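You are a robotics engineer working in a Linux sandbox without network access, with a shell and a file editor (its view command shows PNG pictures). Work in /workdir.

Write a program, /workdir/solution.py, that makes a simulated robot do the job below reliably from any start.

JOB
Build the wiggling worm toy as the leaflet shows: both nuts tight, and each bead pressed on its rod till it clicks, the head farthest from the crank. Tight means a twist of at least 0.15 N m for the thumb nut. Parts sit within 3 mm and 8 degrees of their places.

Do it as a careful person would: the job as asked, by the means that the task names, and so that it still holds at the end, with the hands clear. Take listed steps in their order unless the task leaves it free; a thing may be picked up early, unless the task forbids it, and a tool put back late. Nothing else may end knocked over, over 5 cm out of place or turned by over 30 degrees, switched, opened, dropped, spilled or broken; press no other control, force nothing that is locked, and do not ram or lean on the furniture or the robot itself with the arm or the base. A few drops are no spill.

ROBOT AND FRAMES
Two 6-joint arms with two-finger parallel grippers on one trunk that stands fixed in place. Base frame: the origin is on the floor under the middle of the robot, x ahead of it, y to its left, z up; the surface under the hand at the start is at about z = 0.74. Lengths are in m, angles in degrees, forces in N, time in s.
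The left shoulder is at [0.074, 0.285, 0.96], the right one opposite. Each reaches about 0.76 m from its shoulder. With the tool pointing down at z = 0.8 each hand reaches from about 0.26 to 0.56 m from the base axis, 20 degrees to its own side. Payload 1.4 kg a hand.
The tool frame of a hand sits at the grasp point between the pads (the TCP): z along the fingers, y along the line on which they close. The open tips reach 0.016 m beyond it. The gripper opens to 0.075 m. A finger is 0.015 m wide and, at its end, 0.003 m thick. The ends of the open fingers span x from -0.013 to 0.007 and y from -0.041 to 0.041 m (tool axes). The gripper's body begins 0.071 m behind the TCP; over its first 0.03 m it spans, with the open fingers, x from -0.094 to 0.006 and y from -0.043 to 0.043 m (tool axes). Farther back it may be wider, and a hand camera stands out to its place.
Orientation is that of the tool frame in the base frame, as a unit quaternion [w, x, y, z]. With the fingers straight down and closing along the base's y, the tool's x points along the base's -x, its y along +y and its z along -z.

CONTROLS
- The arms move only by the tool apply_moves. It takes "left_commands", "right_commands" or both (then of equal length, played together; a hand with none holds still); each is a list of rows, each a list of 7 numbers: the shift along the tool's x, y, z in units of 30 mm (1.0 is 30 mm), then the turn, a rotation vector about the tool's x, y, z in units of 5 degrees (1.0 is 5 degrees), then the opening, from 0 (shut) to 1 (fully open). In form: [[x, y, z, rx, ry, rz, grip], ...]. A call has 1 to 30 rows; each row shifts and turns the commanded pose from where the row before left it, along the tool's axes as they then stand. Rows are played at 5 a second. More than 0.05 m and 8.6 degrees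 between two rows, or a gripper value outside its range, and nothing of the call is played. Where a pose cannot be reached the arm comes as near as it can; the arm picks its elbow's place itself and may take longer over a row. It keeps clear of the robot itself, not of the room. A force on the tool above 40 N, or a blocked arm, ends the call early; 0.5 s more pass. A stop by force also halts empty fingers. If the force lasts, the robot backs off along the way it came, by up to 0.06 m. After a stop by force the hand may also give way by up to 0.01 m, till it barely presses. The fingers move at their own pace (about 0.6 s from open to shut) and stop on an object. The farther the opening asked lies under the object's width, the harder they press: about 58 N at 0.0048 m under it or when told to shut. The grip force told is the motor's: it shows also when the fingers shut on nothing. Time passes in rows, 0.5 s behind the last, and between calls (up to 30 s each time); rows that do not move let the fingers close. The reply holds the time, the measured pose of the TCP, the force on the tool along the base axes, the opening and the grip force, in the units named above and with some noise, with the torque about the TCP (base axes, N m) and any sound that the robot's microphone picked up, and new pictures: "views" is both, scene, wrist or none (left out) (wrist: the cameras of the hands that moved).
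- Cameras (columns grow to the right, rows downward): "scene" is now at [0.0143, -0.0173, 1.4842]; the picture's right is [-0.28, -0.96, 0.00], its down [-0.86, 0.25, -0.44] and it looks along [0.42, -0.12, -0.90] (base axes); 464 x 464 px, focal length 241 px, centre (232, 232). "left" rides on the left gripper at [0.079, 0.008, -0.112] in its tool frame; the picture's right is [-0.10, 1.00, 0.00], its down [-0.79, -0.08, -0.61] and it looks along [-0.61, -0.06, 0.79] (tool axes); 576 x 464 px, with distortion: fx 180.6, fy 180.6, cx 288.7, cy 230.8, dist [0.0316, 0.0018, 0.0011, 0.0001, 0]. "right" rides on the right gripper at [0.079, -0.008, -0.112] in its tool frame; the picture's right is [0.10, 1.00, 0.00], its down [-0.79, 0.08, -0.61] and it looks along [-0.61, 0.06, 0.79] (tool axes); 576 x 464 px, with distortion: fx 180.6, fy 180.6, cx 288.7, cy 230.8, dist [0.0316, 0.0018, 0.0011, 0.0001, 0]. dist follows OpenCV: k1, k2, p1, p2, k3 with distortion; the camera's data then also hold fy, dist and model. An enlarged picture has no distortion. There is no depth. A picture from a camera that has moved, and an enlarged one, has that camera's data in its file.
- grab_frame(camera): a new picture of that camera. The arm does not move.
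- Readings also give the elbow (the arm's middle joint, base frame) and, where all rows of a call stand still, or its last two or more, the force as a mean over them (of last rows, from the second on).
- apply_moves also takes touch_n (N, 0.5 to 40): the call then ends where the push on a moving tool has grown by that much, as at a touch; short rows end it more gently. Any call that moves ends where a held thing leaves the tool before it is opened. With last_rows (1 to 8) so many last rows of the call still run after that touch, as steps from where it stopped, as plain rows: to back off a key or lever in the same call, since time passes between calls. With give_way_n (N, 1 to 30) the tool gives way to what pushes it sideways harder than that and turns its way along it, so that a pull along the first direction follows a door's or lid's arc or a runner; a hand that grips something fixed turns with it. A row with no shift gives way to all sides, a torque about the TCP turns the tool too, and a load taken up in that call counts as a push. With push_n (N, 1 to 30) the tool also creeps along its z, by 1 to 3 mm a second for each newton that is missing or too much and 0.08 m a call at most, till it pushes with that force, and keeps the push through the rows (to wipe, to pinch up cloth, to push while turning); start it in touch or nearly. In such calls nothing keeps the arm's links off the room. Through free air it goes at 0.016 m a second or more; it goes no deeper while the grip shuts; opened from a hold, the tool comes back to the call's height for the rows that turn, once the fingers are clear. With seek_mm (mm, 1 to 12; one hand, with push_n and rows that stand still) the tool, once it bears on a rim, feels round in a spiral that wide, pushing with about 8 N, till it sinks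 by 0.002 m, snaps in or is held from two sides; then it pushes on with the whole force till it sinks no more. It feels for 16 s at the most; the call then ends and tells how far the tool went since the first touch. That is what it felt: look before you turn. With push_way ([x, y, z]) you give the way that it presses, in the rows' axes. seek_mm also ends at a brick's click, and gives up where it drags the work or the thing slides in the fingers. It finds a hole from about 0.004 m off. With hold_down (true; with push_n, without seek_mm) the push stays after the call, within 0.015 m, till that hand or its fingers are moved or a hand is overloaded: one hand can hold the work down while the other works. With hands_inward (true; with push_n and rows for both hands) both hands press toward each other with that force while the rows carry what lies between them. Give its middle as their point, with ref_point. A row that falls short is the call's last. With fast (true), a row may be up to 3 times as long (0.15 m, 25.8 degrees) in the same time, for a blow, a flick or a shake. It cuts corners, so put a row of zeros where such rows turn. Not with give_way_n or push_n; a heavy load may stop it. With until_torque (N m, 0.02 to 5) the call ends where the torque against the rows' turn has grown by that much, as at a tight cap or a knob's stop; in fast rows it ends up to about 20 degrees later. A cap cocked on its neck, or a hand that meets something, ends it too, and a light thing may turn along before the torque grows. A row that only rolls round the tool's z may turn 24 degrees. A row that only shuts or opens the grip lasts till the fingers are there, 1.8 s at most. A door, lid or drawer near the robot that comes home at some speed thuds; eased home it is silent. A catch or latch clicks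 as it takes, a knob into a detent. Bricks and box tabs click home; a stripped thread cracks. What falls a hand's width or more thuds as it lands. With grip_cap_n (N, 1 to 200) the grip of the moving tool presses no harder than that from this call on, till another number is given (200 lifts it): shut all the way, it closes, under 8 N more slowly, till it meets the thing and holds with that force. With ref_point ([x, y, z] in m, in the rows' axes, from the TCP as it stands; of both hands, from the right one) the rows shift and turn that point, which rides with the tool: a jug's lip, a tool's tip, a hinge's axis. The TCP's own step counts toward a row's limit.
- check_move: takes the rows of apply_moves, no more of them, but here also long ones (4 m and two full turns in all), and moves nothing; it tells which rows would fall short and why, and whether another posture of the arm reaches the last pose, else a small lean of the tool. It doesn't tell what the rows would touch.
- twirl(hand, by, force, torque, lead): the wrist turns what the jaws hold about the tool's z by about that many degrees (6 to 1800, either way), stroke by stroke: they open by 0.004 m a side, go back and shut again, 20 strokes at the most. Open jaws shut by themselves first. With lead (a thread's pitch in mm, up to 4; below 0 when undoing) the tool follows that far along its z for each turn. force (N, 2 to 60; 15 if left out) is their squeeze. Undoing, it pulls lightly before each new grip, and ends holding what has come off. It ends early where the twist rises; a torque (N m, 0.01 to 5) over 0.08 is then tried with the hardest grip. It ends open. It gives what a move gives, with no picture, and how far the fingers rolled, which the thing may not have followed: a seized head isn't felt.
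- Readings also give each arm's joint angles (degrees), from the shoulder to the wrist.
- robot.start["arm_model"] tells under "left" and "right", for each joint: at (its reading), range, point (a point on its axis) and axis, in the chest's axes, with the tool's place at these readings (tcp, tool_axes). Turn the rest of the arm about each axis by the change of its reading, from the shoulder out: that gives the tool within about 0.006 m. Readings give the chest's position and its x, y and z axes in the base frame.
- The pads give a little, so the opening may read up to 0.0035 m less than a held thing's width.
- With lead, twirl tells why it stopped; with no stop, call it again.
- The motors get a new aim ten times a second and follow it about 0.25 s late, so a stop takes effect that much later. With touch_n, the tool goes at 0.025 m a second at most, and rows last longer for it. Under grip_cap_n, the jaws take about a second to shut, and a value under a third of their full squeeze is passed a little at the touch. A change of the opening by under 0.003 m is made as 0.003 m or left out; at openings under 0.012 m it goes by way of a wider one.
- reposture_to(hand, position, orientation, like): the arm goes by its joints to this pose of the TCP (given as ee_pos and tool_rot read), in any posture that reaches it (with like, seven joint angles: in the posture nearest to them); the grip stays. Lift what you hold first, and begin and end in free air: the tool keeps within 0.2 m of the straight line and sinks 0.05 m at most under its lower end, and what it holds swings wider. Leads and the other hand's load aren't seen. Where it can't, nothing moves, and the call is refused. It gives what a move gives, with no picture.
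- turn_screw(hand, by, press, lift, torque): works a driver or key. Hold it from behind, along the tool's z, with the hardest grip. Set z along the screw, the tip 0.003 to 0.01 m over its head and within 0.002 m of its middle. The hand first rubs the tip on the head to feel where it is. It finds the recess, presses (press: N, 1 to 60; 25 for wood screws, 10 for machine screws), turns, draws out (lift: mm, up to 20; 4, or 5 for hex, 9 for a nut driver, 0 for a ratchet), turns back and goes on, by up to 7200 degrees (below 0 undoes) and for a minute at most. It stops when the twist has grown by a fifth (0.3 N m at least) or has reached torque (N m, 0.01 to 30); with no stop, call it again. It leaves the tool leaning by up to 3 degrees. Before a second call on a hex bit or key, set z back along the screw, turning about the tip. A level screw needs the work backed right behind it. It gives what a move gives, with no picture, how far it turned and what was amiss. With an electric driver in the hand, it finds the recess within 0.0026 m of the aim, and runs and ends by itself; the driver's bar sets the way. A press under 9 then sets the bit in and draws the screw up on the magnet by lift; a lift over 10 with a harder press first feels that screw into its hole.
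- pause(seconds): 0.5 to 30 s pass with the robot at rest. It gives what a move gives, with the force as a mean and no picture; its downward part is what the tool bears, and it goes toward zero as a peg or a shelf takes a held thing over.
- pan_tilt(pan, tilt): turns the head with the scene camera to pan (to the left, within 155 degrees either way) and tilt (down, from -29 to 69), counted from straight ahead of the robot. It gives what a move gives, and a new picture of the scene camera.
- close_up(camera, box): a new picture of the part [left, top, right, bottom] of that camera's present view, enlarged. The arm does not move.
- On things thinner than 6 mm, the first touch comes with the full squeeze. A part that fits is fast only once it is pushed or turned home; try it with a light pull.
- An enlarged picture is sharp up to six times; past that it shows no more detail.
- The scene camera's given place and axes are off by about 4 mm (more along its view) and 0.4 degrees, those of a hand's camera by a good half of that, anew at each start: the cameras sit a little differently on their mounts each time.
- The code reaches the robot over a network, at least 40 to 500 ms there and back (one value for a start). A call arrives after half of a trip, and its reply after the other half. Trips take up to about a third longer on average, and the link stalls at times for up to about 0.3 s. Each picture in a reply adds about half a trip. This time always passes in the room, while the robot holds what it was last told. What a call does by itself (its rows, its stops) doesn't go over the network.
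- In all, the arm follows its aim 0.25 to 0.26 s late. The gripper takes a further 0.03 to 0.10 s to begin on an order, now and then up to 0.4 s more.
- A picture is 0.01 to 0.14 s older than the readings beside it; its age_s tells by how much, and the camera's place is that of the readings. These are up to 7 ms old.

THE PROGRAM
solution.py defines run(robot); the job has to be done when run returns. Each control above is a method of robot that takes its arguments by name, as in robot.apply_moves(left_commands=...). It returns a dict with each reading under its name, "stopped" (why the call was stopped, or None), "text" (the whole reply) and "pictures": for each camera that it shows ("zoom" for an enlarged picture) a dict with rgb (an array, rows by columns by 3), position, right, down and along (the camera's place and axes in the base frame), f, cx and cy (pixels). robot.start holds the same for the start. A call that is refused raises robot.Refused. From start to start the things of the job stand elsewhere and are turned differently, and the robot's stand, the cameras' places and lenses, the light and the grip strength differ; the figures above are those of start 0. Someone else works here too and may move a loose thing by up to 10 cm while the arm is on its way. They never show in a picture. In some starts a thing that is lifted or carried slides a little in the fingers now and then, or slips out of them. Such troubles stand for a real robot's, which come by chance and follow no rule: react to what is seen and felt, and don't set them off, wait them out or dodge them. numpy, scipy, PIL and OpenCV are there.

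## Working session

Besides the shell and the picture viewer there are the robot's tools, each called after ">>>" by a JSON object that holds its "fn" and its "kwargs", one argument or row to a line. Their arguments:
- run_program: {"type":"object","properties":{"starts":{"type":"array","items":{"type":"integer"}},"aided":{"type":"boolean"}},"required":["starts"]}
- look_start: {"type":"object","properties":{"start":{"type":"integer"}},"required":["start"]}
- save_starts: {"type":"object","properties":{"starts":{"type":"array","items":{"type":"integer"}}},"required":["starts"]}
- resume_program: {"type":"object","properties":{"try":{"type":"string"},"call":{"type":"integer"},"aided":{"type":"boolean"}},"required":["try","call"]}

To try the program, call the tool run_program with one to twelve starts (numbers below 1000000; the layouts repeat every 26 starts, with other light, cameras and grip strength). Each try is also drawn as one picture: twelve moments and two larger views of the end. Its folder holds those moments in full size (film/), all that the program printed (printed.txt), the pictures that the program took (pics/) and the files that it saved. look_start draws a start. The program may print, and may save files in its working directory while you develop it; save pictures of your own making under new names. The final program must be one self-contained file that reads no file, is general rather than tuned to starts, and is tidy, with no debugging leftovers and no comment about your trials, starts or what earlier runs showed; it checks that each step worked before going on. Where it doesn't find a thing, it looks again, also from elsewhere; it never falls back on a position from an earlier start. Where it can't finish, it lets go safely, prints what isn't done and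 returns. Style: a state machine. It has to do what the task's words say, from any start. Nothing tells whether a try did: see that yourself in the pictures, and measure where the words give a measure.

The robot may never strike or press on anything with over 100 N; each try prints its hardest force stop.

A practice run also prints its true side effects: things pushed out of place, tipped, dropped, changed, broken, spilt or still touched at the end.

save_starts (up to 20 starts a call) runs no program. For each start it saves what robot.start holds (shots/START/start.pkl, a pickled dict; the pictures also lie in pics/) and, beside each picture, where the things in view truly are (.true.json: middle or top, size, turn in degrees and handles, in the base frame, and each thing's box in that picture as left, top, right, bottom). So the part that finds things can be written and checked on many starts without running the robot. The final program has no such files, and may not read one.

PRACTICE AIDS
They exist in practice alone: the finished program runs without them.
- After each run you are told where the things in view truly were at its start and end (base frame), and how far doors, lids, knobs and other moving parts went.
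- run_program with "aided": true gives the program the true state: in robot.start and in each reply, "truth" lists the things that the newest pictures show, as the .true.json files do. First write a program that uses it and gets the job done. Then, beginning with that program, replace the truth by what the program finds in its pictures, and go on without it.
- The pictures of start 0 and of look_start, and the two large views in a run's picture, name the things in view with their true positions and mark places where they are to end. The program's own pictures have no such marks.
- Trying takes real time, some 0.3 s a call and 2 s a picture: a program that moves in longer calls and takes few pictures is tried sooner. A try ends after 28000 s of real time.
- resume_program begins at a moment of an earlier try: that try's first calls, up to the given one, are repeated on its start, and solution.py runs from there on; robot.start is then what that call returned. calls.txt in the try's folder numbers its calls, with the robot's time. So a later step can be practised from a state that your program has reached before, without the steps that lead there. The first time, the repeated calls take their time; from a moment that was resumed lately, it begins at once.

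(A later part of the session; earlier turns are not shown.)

```bash
cd /workdir && ls && wc -l src/*.py && ls runs | tail -20
```

```text
exp
pics
runs
shots
solution.py
src
src_025
src_027
src_028
src_029
src_034
src_037
src_039
src_040
src_041
src_043
src_044
src_old
start0
tools
v
   452 src/arm.py
    69 src/bead.py
   152 src/dev.py
   402 src/find.py
   155 src/fit.py
     7 src/head.py
   763 src/job.py
   164 src/kin.py
   180 src/kit.py
   226 src/plan.py
   183 src/view.py
  2753 total
043_start234
043_start236
043_start243
043_start247
043_start252
043_start259
044_start157
044_start209
044_start235
044_start237
044_start238
044_start239
044_start240
044_start241
044_start242
044_start244
044_start245
044_start246
045_start209
045_start239
```

```bash
cd /workdir && cp -r src src_046 && cat src/dev.py && cat tools/build.py
```

```text
import os, pickle, sys, time
np.set_printoptions(precision=2, suppress=True, linewidth=200, legacy="1.25")
_LOG = {"f": None, "n": 0, "calls": 0, "t": 0.0, "truth": None}


def log(*a):
    a = [round(float(x), 3) if isinstance(x, (float, np.floating)) else x for x in a]
    print(f"[{_LOG['calls']} {_LOG['t']:.0f}]", *a, file=_LOG["f"] or sys.stdout, flush=True)


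class Spy:
    def __init__(self, robot):
        self._r = robot
        _LOG["f"] = open("log.txt", "w")
        _LOG["truth"] = robot.start.get("truth")
        os.makedirs("dbg", exist_ok=True)

    def __getattr__(self, name):
        f = getattr(self._r, name)
        if name in ("start", "Refused"):
            return f

        def call(**kw):
            r = f(**kw)
            _LOG["calls"] += 1
            _LOG["t"] = r.get("t", _LOG["t"])
            if r.get("truth"):
                _LOG["truth"] = r["truth"]
                for t in r["truth"]:
                    if t["name"] == "thumb nut" and 0.84 < t["centre"][2] < 0.856:
                        nuts = _LOG.setdefault("nuts", [])
                        n = next((n for n in nuts if norm(n[0] - t["centre"]) < 0.05), None)
                        if n is None:
                            nuts.append([np.array(t["centre"]), t["yaw"], 0.0])
                        else:
                            n[1], n[2] = t["yaw"], n[2] + wrap(n[1] - t["yaw"])
            known = ("t:", "stops so far", "left_", "right_", "chest", "head pan", "left joints", "right joints")
            extra = [l for l in r["text"].splitlines() if not l.startswith(known)]
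            if extra and name not in ("close_up", "pan_tilt", "grab_frame"):
                log("   TEXT", " | ".join(extra)[:400])
            return r
        return call


def dbg(tag, views, fit=None, pts=None, **extra):
    """Saves views (with poses) for offline work."""
    views = views if isinstance(views, (list, tuple)) else [views]
    if _LOG["f"] is None:
        return
    out = []
    for v in views:
        marks = None
        if fit is not None and getattr(fit, "count", 0):
            k = 0
            for w, rows, found in fit.marks:
                if w is v:
                    marks = (found, fit.good[k:k + len(rows)])
                k += len(rows)
        out.append(dict(jpg=cv2.imencode(".jpg", v.rgb[..., ::-1], [cv2.IMWRITE_JPEG_QUALITY, 96, cv2.IMWRITE_JPEG_SAMPLING_FACTOR, cv2.IMWRITE_JPEG_SAMPLING_FACTOR_444])[1], f=v.f, c=v.c, R=v.pose.R, p=v.pose.p,
                        blocked=np.packbits(v.blocked > 0.5), marks=marks, pts=pts))
    extra = {k: (v.R, v.p) if isinstance(v, Pose) else v for k, v in extra.items()}
    pickle.dump((out, extra), open(f"dbg/{_LOG['calls']:04d}_{tag}.pkl", "wb"))


def truth_near(p):
    T = _LOG["truth"]
    if not T:
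        return None
    t = min(T, key=lambda t: norm(np.array(t["centre"]) - p))
    return t["name"], (np.array(t["centre"]) - p) * 1e3, {k: v for k, v in t.items() if k in ("yaw", "tilt", "turn")}


def truth_now(arm, p):
    if not _LOG["truth"]:
        return None
    return truth_near(p)[2], next((n[2] for n in _LOG.get("nuts", []) if norm(n[0] - p) < 0.05), None)


def true_sway(bench, i):
    T = _LOG["truth"] or []
    bar = next((t for t in T if t["name"] == "guide bar"), None)
    if not bar:
        return ""
    off = np.array(bar["centre"]) - bench.home("bar", 0)[0].p
    axis = bench.home("rod", i)[0].p + off
    near = [t for t in T if norm((np.array(t["centre"]) - axis)[:2]) < 0.012 and t is not bar]
    return " ".join(f"{t['name'][-4:]} {((np.array(t['centre']) - axis)[:2] * 1e3).round(1)} t{t.get('tilt')}" for t in near)


RESUME, ONLY, STOP_AT, DROPS = None, None, None, {}


def _module():
    import types
    m = types.ModuleType(__name__)
    m.__dict__.update(globals())
    sys.modules[__name__] = m


def dev_hook(job, state):
    if state is State.CHOOSE:
        _module()

        class P(pickle.Pickler):
            def persistent_id(self, o):
                return "robot" if isinstance(o, Spy) else "refused" if o is job.troubles[2] else "big" if isinstance(o, np.ndarray) and o.size > 1e5 else None
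        os.makedirs("ck", exist_ok=True)
        P(open(f"ck/{_LOG['calls']}.pkl", "wb")).dump(job)
        if job.todo and job.todo[0] == STOP_AT:
            state = State.GIVE_UP
    drops = DROPS.get(int(os.getcwd().split("start")[-1]), [])
    if state is State.INSERT and job.todo[0] in drops:
        drops.remove(job.todo[0])
        arm = job.arm
        try:
            if job.todo[0][0] == "rod":
                spots = free_spots(job.bench, arm.held)
                tools = stacked(Pose(R, p + 0.05 * EZ) @ arm.in_hand.inv() for p in spots[np.argsort(np.linalg.norm(spots - job.bench.site @ mm(-95, 130, 0), axis=1))[:3]] for R in ROUND)
                arm.travel(job.room(), best_pose([arm], job.room(), tools, 0.0, 0.02, 0.01)[1])
            log("   DROP", job.todo[0], job.bench.site.inv() @ arm.load.p * 1e3)
            arm.grip(0.04)
            arm.grip(0)
            arm.grip(0)
        except job.troubles as t:
            log("TROUBLE", repr(t))
            state = State.RECOVER
    if os.path.exists("/workdir/STOP") or os.path.exists("STOP"):
        raise SystemExit
    log(state.name, job.todo[:1] if state is State.CHOOSE else "")
    return state


def dev_run(robot):
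    robot = Spy(robot)
    resume = RESUME and robot.start["t"] > 0
    if resume:
        _module()

        class U(pickle.Unpickler):
            def persistent_load(self, i):
                return robot if i == "robot" else robot.Refused if i == "refused" else None
        _LOG["calls"], Bench.leeway = RESUME[1], 0.0
        job = U(open(f"/workdir/runs/{RESUME[0]}/ck/{RESUME[1]}.pkl", "rb")).load()
    else:
        job = Job(robot)
    if ONLY:
        job.todo = [s for s in job.todo if ONLY(*s)]
    job.run(State.CHOOSE if resume else State.SURVEY)
    log("END", job.todo, "cpu", time.process_time())
    return True
import sys,os
mode=sys.argv[1]; os.chdir('/workdir')
names=['head','kin']+(['dev'] if mode!='final' else [])+['view','fit','kit','bead','find','arm','plan','job']
s=''.join(open(f'src/{n}.py').read() for n in names if os.path.exists(f'src/{n}.py'))
if mode=='final': s=''.join(l for l in s.splitlines(True) if not l.rstrip().endswith('# DEV'))
for extra in sys.argv[2:]: s+='\n'+(open(extra).read() if extra.endswith('.py') else extra+'\n')
compile(s,'solution.py','exec')
open('solution.py' if mode!='lib' else 'tools/lib.py','w').write(s)
print(len(s.splitlines()),'lines')
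```

```bash
cd /workdir && cat src/job.py | sed -n 1,420p
```

```text
# ---------------------------------------------------------------- the job
NAMES = {"card": "grass card", "bar": "guide bar", "nut": "thumb nut {}", "rod": "push rod {}",
         "grey": "grey bead on rod {}", "blue": "blue bead on rod {}", "head": "head on rod {}"}
# The points of a part that have to meet their holes, slots or pins.
KEYS = {"card": [mm(0, 118, 0), mm(0, -118, 0)], "bar": [vec(0, y, -BAR_HALF[2]) for y in STUD_Y],
        "nut": [-NUT_HALF * EZ], "rod": [-ROD_HALF * EZ], **{kind: [-BEAD_FLAT * EZ] for kind in BEADS}}
ZOOM = {"card": 0.12, "bar": 0.12, "nut": 0.06, "rod": 0.12, **{kind: 0.06 for kind in BEADS}}
PROUD = {"card": 0.0, "bar": 0.0, "nut": 0.006, "rod": 0.0, **{kind: 0.001 for kind in BEADS}}  # before it is fastened
SOCKETS = {"card": HOLDER[1][2] - CARD_START[2], "rod": RACK[1][2]}  # how deep they stand in the holder and the rack
OFFSETS = 0.001 * np.array([0 * EX, 0 * EX, -EX, 0 * EX, EX, EY, -EY])
NOOKS = np.array([mm(x, y, 0) for x in (-140, 75) for y in (-440, -260, -80, 100, 290)] + [mm(200, -330, 0)])
MOST_TRIES, MOST_TROUBLES = 24, 30
BEARING = 9.0  # N with which a hand keeps the toy from turning along with a nut
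SWAY = 0.003  # how far a bead may be from its place

State = enum.Enum("State", "SURVEY CALIBRATE CHOOSE SEARCH EXAMINE APPROACH TAKE INSERT SET_DOWN RELEASE "
                           "SCREW TIGHTEN PRESS INSPECT ALIGN FACE STRAIGHTEN RECOVER GIVE_UP DONE")


class Fitting:
    """The way of a held part down into a seat. seat() gives its pose there and how far above that it first touches."""

    def __init__(self, arm, seat, goal):
        self.arm, self.seat, self.kind, self.tilts = arm, seat, arm.held.kind, [3, -6, 9, -12, 6]
        home, self.entry = seat()
        self.spin = Pose(home.R.T @ goal.R)
        self.keys = self.spin.inv() @ np.array(KEYS[self.kind])

    def goal(self):
        return self.seat()[0] @ self.spin

    def above(self, height, shift=0 * EZ, yaw=0.0):
        """Pose of the hand that holds the part so high above its first touch."""
        return self.goal().turned(turn(EZ, yaw)).shifted((self.entry + height) * EZ + shift) @ self.arm.in_hand.inv()

    def misses(self):
        return self.arm.load @ self.keys - self.goal() @ self.keys

    def depth(self):
        return max(self.entry - self.misses()[:, 2].max() - 0.001, 0)

    def is_in(self, within):
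        log("   miss", *self.misses() * 1e3, "entry", self.entry * 1e3)  # DEV
        return self.misses()[:, 2].max() < PROUD[self.kind] + within

    def feel_in(self, offset):
        """Sets the part down lightly, rubs it toward its hole whenever it doesn't sink, and follows it down."""
        arm, points = self.arm, self.arm.in_hand @ self.keys
        lead, yaw = offset + 0.0005 * unit((arm.chain.base - arm.tool.p) * (1, 1, 0)), 0.0
        arm.settle(self.above(0.003, lead), 0.002, points, 1)
        arm.look()
        arm.settle(self.above(0.003, lead), 0.0009, points, 3)
        log("   hover", *self.misses() * 1e3)  # DEV
        arm.move(self.above(-0.004, lead), 0.015, free=False)
        rubs, reached = 2 if self.kind in BEADS else 6, 0.0
        while not self.is_in(0.0012):
            misses, depth = self.misses(), self.depth()
            height = max(-0.004 - min(4 * depth, depth + 0.014), PROUD[self.kind] - self.entry - 0.003)
            if depth > reached + 0.001:
                lead, offset, yaw, rubs, reached = 0 * EZ, 0 * EZ, 0.0, max(rubs, 4), depth
                arm.move(self.above(height), 0.025, free=False)
                continue
            if rubs == 0:
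                break
            lead = np.clip(lead - 0.8 * (misses.mean(0) - offset), -0.004, 0.004) * (1, 1, 0)
            if len(misses) > 1:
                yaw = np.clip(yaw - 0.8 * heading(arm.load @ self.goal().inv()), -1.5, 1.5)
            ways = [lead + 0.002 * R[:, 0] for R in ROUND[::4]] + [lead]
            arm.follow([arm.angles(self.above(height, way, yaw)) for way in ways], free=False)
            rubs -= 1
            if rubs % 2:
                arm.look()
        return self.is_in(0.005)

    def lay(self):
        """Sets the part down on level ground. Tells whether it has got there."""
        self.arm.settle(self.above(0.004), 0.0015, tries=2)
        self.arm.look()
        self.arm.move(self.above(-0.002), 0.015, free=False)
        log("   down", *self.misses() * 1e3)  # DEV
        return self.misses()[:, 2].mean() < 0.005

    def withdraw(self):
        """Draws the part straight up. A rod that was wedged is held aslant, and is tried at another slant next."""
        arm, depth = self.arm, self.depth()
        arm.move(arm.tool.shifted((depth + STAND_OFF[self.kind]) * EZ), 0.04)
        if self.kind == "rod" and 0.002 < depth < 0.018 and self.tilts:
            arm.in_hand = arm.in_hand.turned(turn(EY, self.tilts.pop(0)), arm.in_hand @ self.keys[0])


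class Job:
    """The state machine. Each state has a method of its name, which gives the next state."""

    def __init__(self, robot):
        self.arms = [Arm(robot, side) for side in ("left", "right")]
        self.head, self.bench = Head(robot, self.arms), None
        self.todo, self.tries, self.flaws = list(STEPS), collections.Counter(), []
        self.arm, self.part, self.plan, self.stroke = self.arms[0], None, None, None
        self.gaze, self.leaning, self.sways = 0.0, [], collections.defaultdict(float)
        self.troubles = (Slipped, Hindered, robot.Refused, np.linalg.LinAlgError)

    def run(self, state=State.SURVEY):
        while state is not State.DONE:
            state = dev_hook(self, state)  # DEV
            try:
                state = getattr(self, state.name.lower())()
            except self.troubles as trouble:
                print(f"{state.name.lower()}: {trouble}")
                log("TROUBLE", repr(trouble))  # DEV
                state = State.DONE if state is State.GIVE_UP else State.RECOVER

    # ---- helpers
    def room(self, *without, margin=0.0):
        return self.bench.room(self.arm.held, *without, margin=margin) if self.bench else Room()

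    def try_again(self, what, most):
        self.tries[what] += 1
        return self.tries[what] <= most

    def step_done(self):
        self.todo.pop(0)
        self.bench.leeway = 0.0
        return State.CHOOSE

    def park(self, *arms):
        for arm in arms:
            if arm.tool.gap(arm.rest)[0] > 0.03:
                arm.travel(self.room(), arm.rest)

    def use(self, arm):
        self.park(*(other for other in self.arms if other is not arm))
        self.arm = arm

    def view_from(self, point, tools, costs):
        """Brings an open hand to the best of some poses to see a point from. Tells whether it can get to one."""
        costs = costs + 8 * self.bench.hidden_share(point, tools @ self.arm.mount.p)
        for _ in range(3):
            arm, tool = best_pose(self.arms, self.room(margin=0.007), tools, costs, 0.056, 0.02)
            if arm is None:
                break
            self.use(arm)
            if arm.route(self.room(), tool) is not None:
                arm.travel(self.room(), tool, 0.056)
                return True
            costs = np.where(np.linalg.norm(tools.R - tool.R, axis=(1, 2)) < 0.6, np.inf, costs)
        return False

    def view_place(self, kind, place):
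        point = self.bench.home(kind, place)[0].p * (1, 1, 0) + (MAT_Z + 0.14) * EZ
        return self.view_from(point, *all_round(point + mm(-30, 0, 40), 25))

    def toy_view(self):
        view = self.head.zoom(self.bench.toy @ mm(0, 0, 70), 0.35)
        self.head.follow_mat(view)
        return view

    def watch_toy(self):
        """Views from the working hand and from the head, by which the hand and the toy are followed."""
        views = [self.toy_view(), self.arm.look()][::-1]
        if self.arm.held:
            self.arm.held.pose = self.arm.load
        if not self.bench.track_toy(views):
            raise Hindered("the toy isn't seen where it was")
        return views

    def measure_load(self, views):
        """Measures how the held part sits in the fingers. Tells whether the views show it well enough.
        It takes the views of two cameras to tell that it has slid far."""
        arm, bench, part = self.arm, self.bench, self.arm.held
        long, two_cameras = part.kind in ("card", "bar"), len(views) > 1
        views = views + [arm.zoom(arm.tool @ PAD if long else arm.load.p, ZOOM[part.kind])]
        part.pose = arm.load
        tilt = (1, 3, 1) if long else (1, 1, 0) if part.kind == "rod" else (1, 3, 4)
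        in_pads = dict(axes=hanging(arm.tool.R[:, 1]), pivot=arm.tool @ PAD if long else None)
        fit = bench.fit(views, part.kind, arm.load, FINE, mm(1.3, 0.7, 1.2), tilt, **in_pads)
        first = slid = fit  # DEV
        if two_cameras:
            guesses = [arm.load]
            if fit.share < 0.7:
                guesses += bench.seek(views, part.kind, arm.load, mm(11, 1, 20 if long else 14), (0, 15, 0), **in_pads)
            slid = max((bench.fit(views, part.kind, guess, reaches, mm(6, 1, 6), (1, 8, 2), **in_pads)
                        for guess, reaches in zip(guesses, (WIDE, FINE, FINE))), key=lambda f: f.share)
            fit = slid if slid.share > max(fit.share + 0.08, 0.5) and slid.count > fit.count + 7 else fit
        log("   in hand", first.x[:3] * 1e3, np.degrees(first.x[3:6]) if len(first.x) > 4 else "", (arm.load.inv() @ slid.pose).p * 1e3, first.share, first.count, slid.share)  # DEV
        dbg("hand_" + part.kind, views, fit, pose=fit.pose, tool=arm.tool, toy=self.bench.toy, before=arm.load)  # DEV
        if fit.share < (0.5 if long else 0.35):
            return False
        part.pose, arm.in_hand = fit.pose, arm.tool.inv() @ fit.pose
        return True

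    def let_go(self):
        """Opens the fingers a little and lifts them off the part."""
        arm = self.arm
        if arm.held:
            arm.held.pose, arm.held = arm.load, None
        arm.grip(min(arm.width + 0.008, JAWS))
        arm.move(backed(arm.tool, LIFT), 0.05)

    def still_lies(self, views):
        """Whether the chosen part lies where it was seen. If it is gone, it is looked for round about.
        Where the hand can't see it from above, it gets one try by feel before that."""
        bench, part, before = self.bench, self.part, self.part.pose
        if not bench.confirm(views, part):
            views = [views[0], self.head.zoom(before.p, 0.34)]
            if not bench.confirm(views[1:], part):
                hidden = not any(bench.shows(view, part) for view in views)
                if hidden and not part.bad_grips:
                    return True
                bench.parts.remove(part)
                bench.update(views[:1], [part.kind], before.p, 0.13)
                bench.empty_spots += [before.p] * (part.kind in ROUND_KINDS and not hidden)
                return False
        return before.gap(part.pose)[0] < 0.008 and angle(before.R[:, 2], part.pose.R[:, 2]) < 8

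    def sits(self, part):
        """Looks at a fitted part, and tells whether it is at its place."""
        bench, views = self.bench, self.watch_toy()
        if part.kind not in ("card", "bar"):
            views.append(self.arm.zoom(part.pose.p + 0.02 * (part.kind == "rod") * EZ, ZOOM[part.kind]))
        return bench.confirm(views, part) and bench.is_home(part, PROUD[part.kind])

    def arrived(self, kind, place):
        """Looks whether a part has got to its place, and notes it there if so."""
        bench = self.bench
        part = Part(kind, bench.home(kind, place)[0].shifted(PROUD[kind] * EZ), place)
        if not self.sits(part):
            return False
        if kind == "bar":
            part.pose = bench.home(kind, place)[0]
        bench.parts.append(part)
        self.part = part
        return True

    # ---- finding the work
    def survey(self):
        """Finds the toy's frame, the mat's grid and the parts from the head."""
        head = self.head
        self.park(*self.arms)
        for pan, tilt in ((0, 57), (-15, 62), (15, 62), (0, 45), (-35, 50), (35, 50)):
            head.turn(pan, tilt)
            along = head.pose.R[:, 2]
            whole = head.zoom(head.pose.p + along * (MAT_Z - head.pose.p[2]) / along[2], 0.9)
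            toy = rough_toy(whole)
            if toy is None:
                continue
            views = [head.zoom(toy @ vec(x, y, 0), 0.36) for x in (-0.11, 0.1) for y in (-0.3, -0.06, 0.18)]
            mat = head.locate(views, find_mat(views, toy.p))
            toy = mat and rough_toy(head.place(whole))
            fit = toy and Bench(toy).fit(views, "frame", toy, np.r_[mm(10, 8), ROUGH], mm(10, 10, 0), (0, 0, 3))
            if fit and fit.share > 0.3:
                break
        else:
            raise Hindered("the toy's frame is nowhere to be seen")
        self.bench = Bench(fit.pose)
        for arm in self.arms:
            arm.mat = mat
        self.bench.update(views, NAMES)
        for part in self.bench.parts:
            part.maybe_tipped &= bool(self.bench.floor_under(part.pose.p, 0.003) < MAT_Z)
        log("site", fit.pose.p * 1e3, heading(fit.pose), fit.share, self.bench.missing())  # DEV
        dbg("survey", views, toy=fit.pose, pts=[p.pose.p for p in self.bench.parts])  # DEV
        return State.CALIBRATE

    def calibrate(self):
        """Lets each hand see the mat from a few poses, to learn how its readings are off."""
        for arm in self.arms:
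            sign = arm.chain.sign
            for farthest, y, z, yaw, pitch in ((-75, -170, 200, 0, 15), (-75, -30, 150, 20, 35), (60, -70, 150, 80, 25),
                                               (-75, -100, 150, 60, 25), (-75, -60, 190, 40, 10), (-30, -120, 170, 25, 25)):
                if not arm.is_calibrated:
                    tools = self.bench.site @ stacked(Pose(tool_axes(sign * yaw, pitch), mm(x, sign * y, z))
                                                      for x in range(farthest, -76, -15))
                    self.use(arm)
                    arm.travel(self.room(), tools[np.argmin(np.maximum(arm.strain(tools), 1.0))])
                    if arm.fingers_seen < 0.6:
                        arm.find_fingers()
                    arm.look(self.bench.by_frame)
            if not arm.is_calibrated:
                raise Hindered(f"the {arm.side} hand doesn't see the mat or its fingers")
        return State.SEARCH if self.bench.missing() else State.CHOOSE

    def choose(self):
        """Picks the next step, the part for it and the grip."""
        if not self.todo:
            return State.INSPECT
        arms, bench, (kind, place) = self.arms, self.bench, self.todo[0]
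        if not self.try_again((kind, place), MOST_TRIES):
            return State.GIVE_UP
        if self.part and self.part not in bench.parts and self.part.kind in bench.missing():
            return State.SEARCH
        self.part, loose = bench.fitted(kind, place), bench.loose(kind)
        if self.part:
            return State.SCREW if kind == "nut" else State.PRESS if kind in BEADS else self.step_done()
        plans = {part: best_plan(arms, bench, part, place) for part in loose if bench.is_ready(part)}
        if kind in ROUND_KINDS and not any(plans.values()):
            plans = {part: best_rest(arms, bench, part, place) for part in loose if not part.maybe_tipped}
        if any(plans.values()):
            self.part, self.plan = min((pair for pair in plans.items() if pair[1]), key=lambda pair: pair[1].cost)
            return State.APPROACH
        self.part = next((part for part in loose if part.maybe_tipped), None)
        return State.EXAMINE if self.part else State.SEARCH

    def search(self):
        """Looks for missing parts: at the next step's place, from the head, then with the hands, first where
        one was last seen. If none is missing but none can be taken, it lets the hands come closer to things,
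        and in the end looks for the loose ones anew."""
        bench, (kind, place) = self.bench, self.todo[0]
        if not self.try_again(("search", kind, place), 8):
            return State.GIVE_UP
        near, self.part = self.part.pose.p if self.part else bench.site @ NOOKS[1], None
        if not bench.missing():
            bench.leeway = min(bench.leeway + 0.0007, 0.004)
            if bench.leeway < 0.0025:
                return State.CHOOSE
            bench.parts = [part for part in bench.parts if part.place is not None or part.kind not in ROUND_KINDS + (kind,)]
        elif kind in bench.missing() and self.tries["insert", kind, place] and not bench.fitted(kind, place):
            if self.view_place(kind, place) and self.arrived(kind, place):
                return State.CHOOSE
        self.park(*self.arms)
        bench.track_toy([self.toy_view()])
        views = [self.head.zoom(bench.site @ vec(x, y, 0), 0.34) for x in (-0.11, 0.12) for y in (-0.42, -0.2, 0.02, 0.24)]
        bench.update(views, bench.missing())
        dbg("search", views, toy=bench.toy, pts=[p.pose.p for p in bench.parts])  # DEV
        aside = 40 * OFFSETS[self.tries["search", kind, place] % len(OFFSETS)]
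        spots = [vec(*near[:2], MAT_Z) + aside, *bench.site @ (NOOKS + aside)]
        while spots and bench.missing():
            near = spots.pop(int(np.argmin([norm(spot - near) for spot in spots])))
            if self.view_from(near, *all_round(near + 0.16 * EZ, 10)):
                view = self.arm.look()
                bench.update([view], bench.missing())
                dbg("sweep", view, toy=bench.toy, pts=[p.pose.p for p in bench.parts])  # DEV
        if bench.missing():
            bench.empty_spots.clear()
        log("   missing", bench.missing())  # DEV
        return State.CHOOSE

    def examine(self):
        """Looks at a bead from several sides till its hole shows, or its low middle tells that it stands on its flat."""
        bench, bead = self.bench, self.part
        tools, costs = all_round(bead.pose.p + 0.01 * EZ, 36, mm(-22, 0, 44))
        eyes = tools @ self.arm.mount.p - bead.pose.p
        eyes /= np.linalg.norm(eyes, axis=1, keepdims=True)
        expected = [-bead.pose.R[:, 2]] * 200 if bead.pose.R[2, 2] < 0.7 else []
        unseen, close, spots, pose, height = np.vstack([spread_ways(450)[160:]] + expected), [], [], None, BEAD_FLAT
        for _ in range(4):
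            news = np.sum(eyes @ unseen.T > 0.35, 1)
            if not self.view_from(bead.pose.p, tools, np.where(news > 5, 0.3 * costs - 5 * news / (news.max() + 1), np.inf)):
                break
            views = [self.arm.look(), self.arm.zoom(bead.pose.p, ZOOM[bead.kind])]
            fit = bench.fit(views[1:], bead.kind, bead.pose, WIDE, 0.004)
            if fit.share < 0.42 and not self.still_lies(views):
                return State.CHOOSE
            dbg("examine", views[1], fit, pose=fit.pose, toy=bench.toy)  # DEV
            pose, unseen = pose_by_hole(views[1], fit.pose.p), unseen[~shown(views[1], bead.pose.p, unseen, 0.35)]
            spots.append(darkest_spot(views[1], fit.pose.p))
            if views[0].located:
                close.append(views[1])
            if len(close) > 1:
                fit = bench.fit(close, bead.kind, fit.pose, WIDE, 0.004)
                bead.pose, height = fit.pose if fit.share > 0.55 else bead.pose, fit.pose.p[2] - bench.floor_under(fit.pose.p)
            if pose or height < BEAD_FLAT:
                break
        if pose is None and height > BEAD_FLAT + 0.0003 and bench.is_level(bead.pose.p):
            pose = Pose(swing(-EZ, max(spots + [(0.18, unseen.sum(0) - EZ)], key=lambda spot: spot[0])[1]))
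        bead.pose, bead.maybe_tipped = Pose(pose and pose.R, bead.pose.p), False
        log("   tilt", angle(bead.pose.R[:, 2], EZ), "unseen", len(unseen), "height", height * 1e3, truth_near(bead.pose.p))  # DEV
        return State.CHOOSE

    # ---- fitting a part
    def gape(self):
        """The opening that just clears the chosen part. The card may stand aslant between the fingers."""
        ends = self.plan.tool.inv() @ self.part.pose @ np.outer([HOLDER[1][2], CARD_HEIGHT], EZ)
        return self.plan.width + 2 * np.abs(ends[:, 1]).max() * (self.part.kind == "card")

    def approach(self):
        """Brings the open hand over the part and checks that it still lies there, with nothing new beside it."""
        plan, part, bench = self.plan, self.part, self.bench
        self.use(plan.arm)
        log("   plan", plan.arm.side, plan.cost, "at", bench.toy.inv() @ part.pose.p * 1e3, plan.arm.angles(plan.tool).round(), "pitch", np.degrees(np.arcsin(-plan.tool.R[2, :2])), "" if plan.is_home else (bench.site.inv() @ plan.goal.p * 1e3, round(angle(plan.goal.R[:, 2], EZ))))  # DEV
        above, wide = backed(plan.tool, LIFT), min(self.gape() + 0.026, JAWS)
        roomy = self.arm.clearance(self.room(), stacked([above]), wide)[0] > 0.005
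        self.arm.travel(self.room(), above, wide if roomy else self.gape() + 0.012)
        views, before, known = [self.arm.look(), self.arm.zoom(plan.tool @ PAD, ZOOM[part.kind])], part.pose, len(bench.parts)
        if not self.still_lies(views):
            return State.CHOOSE
        tipped = part.kind in BEADS and pose_by_hole(views[1], part.pose.p)
        bench.update(views[:1], ROUND_KINDS, plan.tool.p, 0.07)
        if len(bench.parts) > known or (tipped and angle(tipped.R[:, 2], before.R[:, 2]) > 8):
            part.pose = tipped or part.pose
            return State.CHOOSE
        moved = Pose(None, part.pose.p - before.p) if part.kind == "card" else part.pose @ before.inv()
        self.plan = plan._replace(tool=moved @ plan.tool)
        return State.TAKE

    def take(self):
        """Grips the part and lifts it."""
        arm, plan, part, is_card = self.arm, self.plan, self.part, self.part.kind == "card"
        arm.opening = self.gape() + 0.012
        arm.settle(backed(plan.tool, 0.02), 0.002, tries=2)
        arm.move(backed(plan.tool, 0.004), 0.04)
        view = arm.look()
        if part.kind in ("card", "bar") and not self.still_lies([view]):
            arm.move(backed(plan.tool, LIFT))
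            return State.CHOOSE
        if arm.settle(plan.tool, 0.001, tries=3) > (0.006 if is_card else 0.003):
            arm.move(backed(plan.tool, LIFT))
            raise Hindered("something is in the fingers' way")
        arm.grip(0)
        for rise in mm(4, 2, 2, 0):
            if is_card and arm.width > 1.1 * plan.width:
                log("   binds", arm.width * 1e3, (arm.tool.p - plan.tool.p) * 1e3)  # DEV
                arm.send([arm.aim.shifted(rise * EZ)] * 10)  # helps a card that binds to ride up
        log("   gripped", arm.width * 1e3, (arm.tool.p - plan.tool.p) * 1e3, arm.reply[arm.side + "_gripper_force"])  # DEV
        if not 0.9 * plan.width - 0.0017 < arm.width < 1.1 * plan.width + 0.0003:
            raise Hindered("the fingers don't hold the part as they should")
        in_hand = arm.tool.inv() @ plan.tool @ plan.in_hand
        arm.held, arm.in_hand = part, Pose(plan.in_hand.R, in_hand.p * (1, 0, 1))
        top = backed(arm.tool if is_card else plan.tool, LIFT)
```

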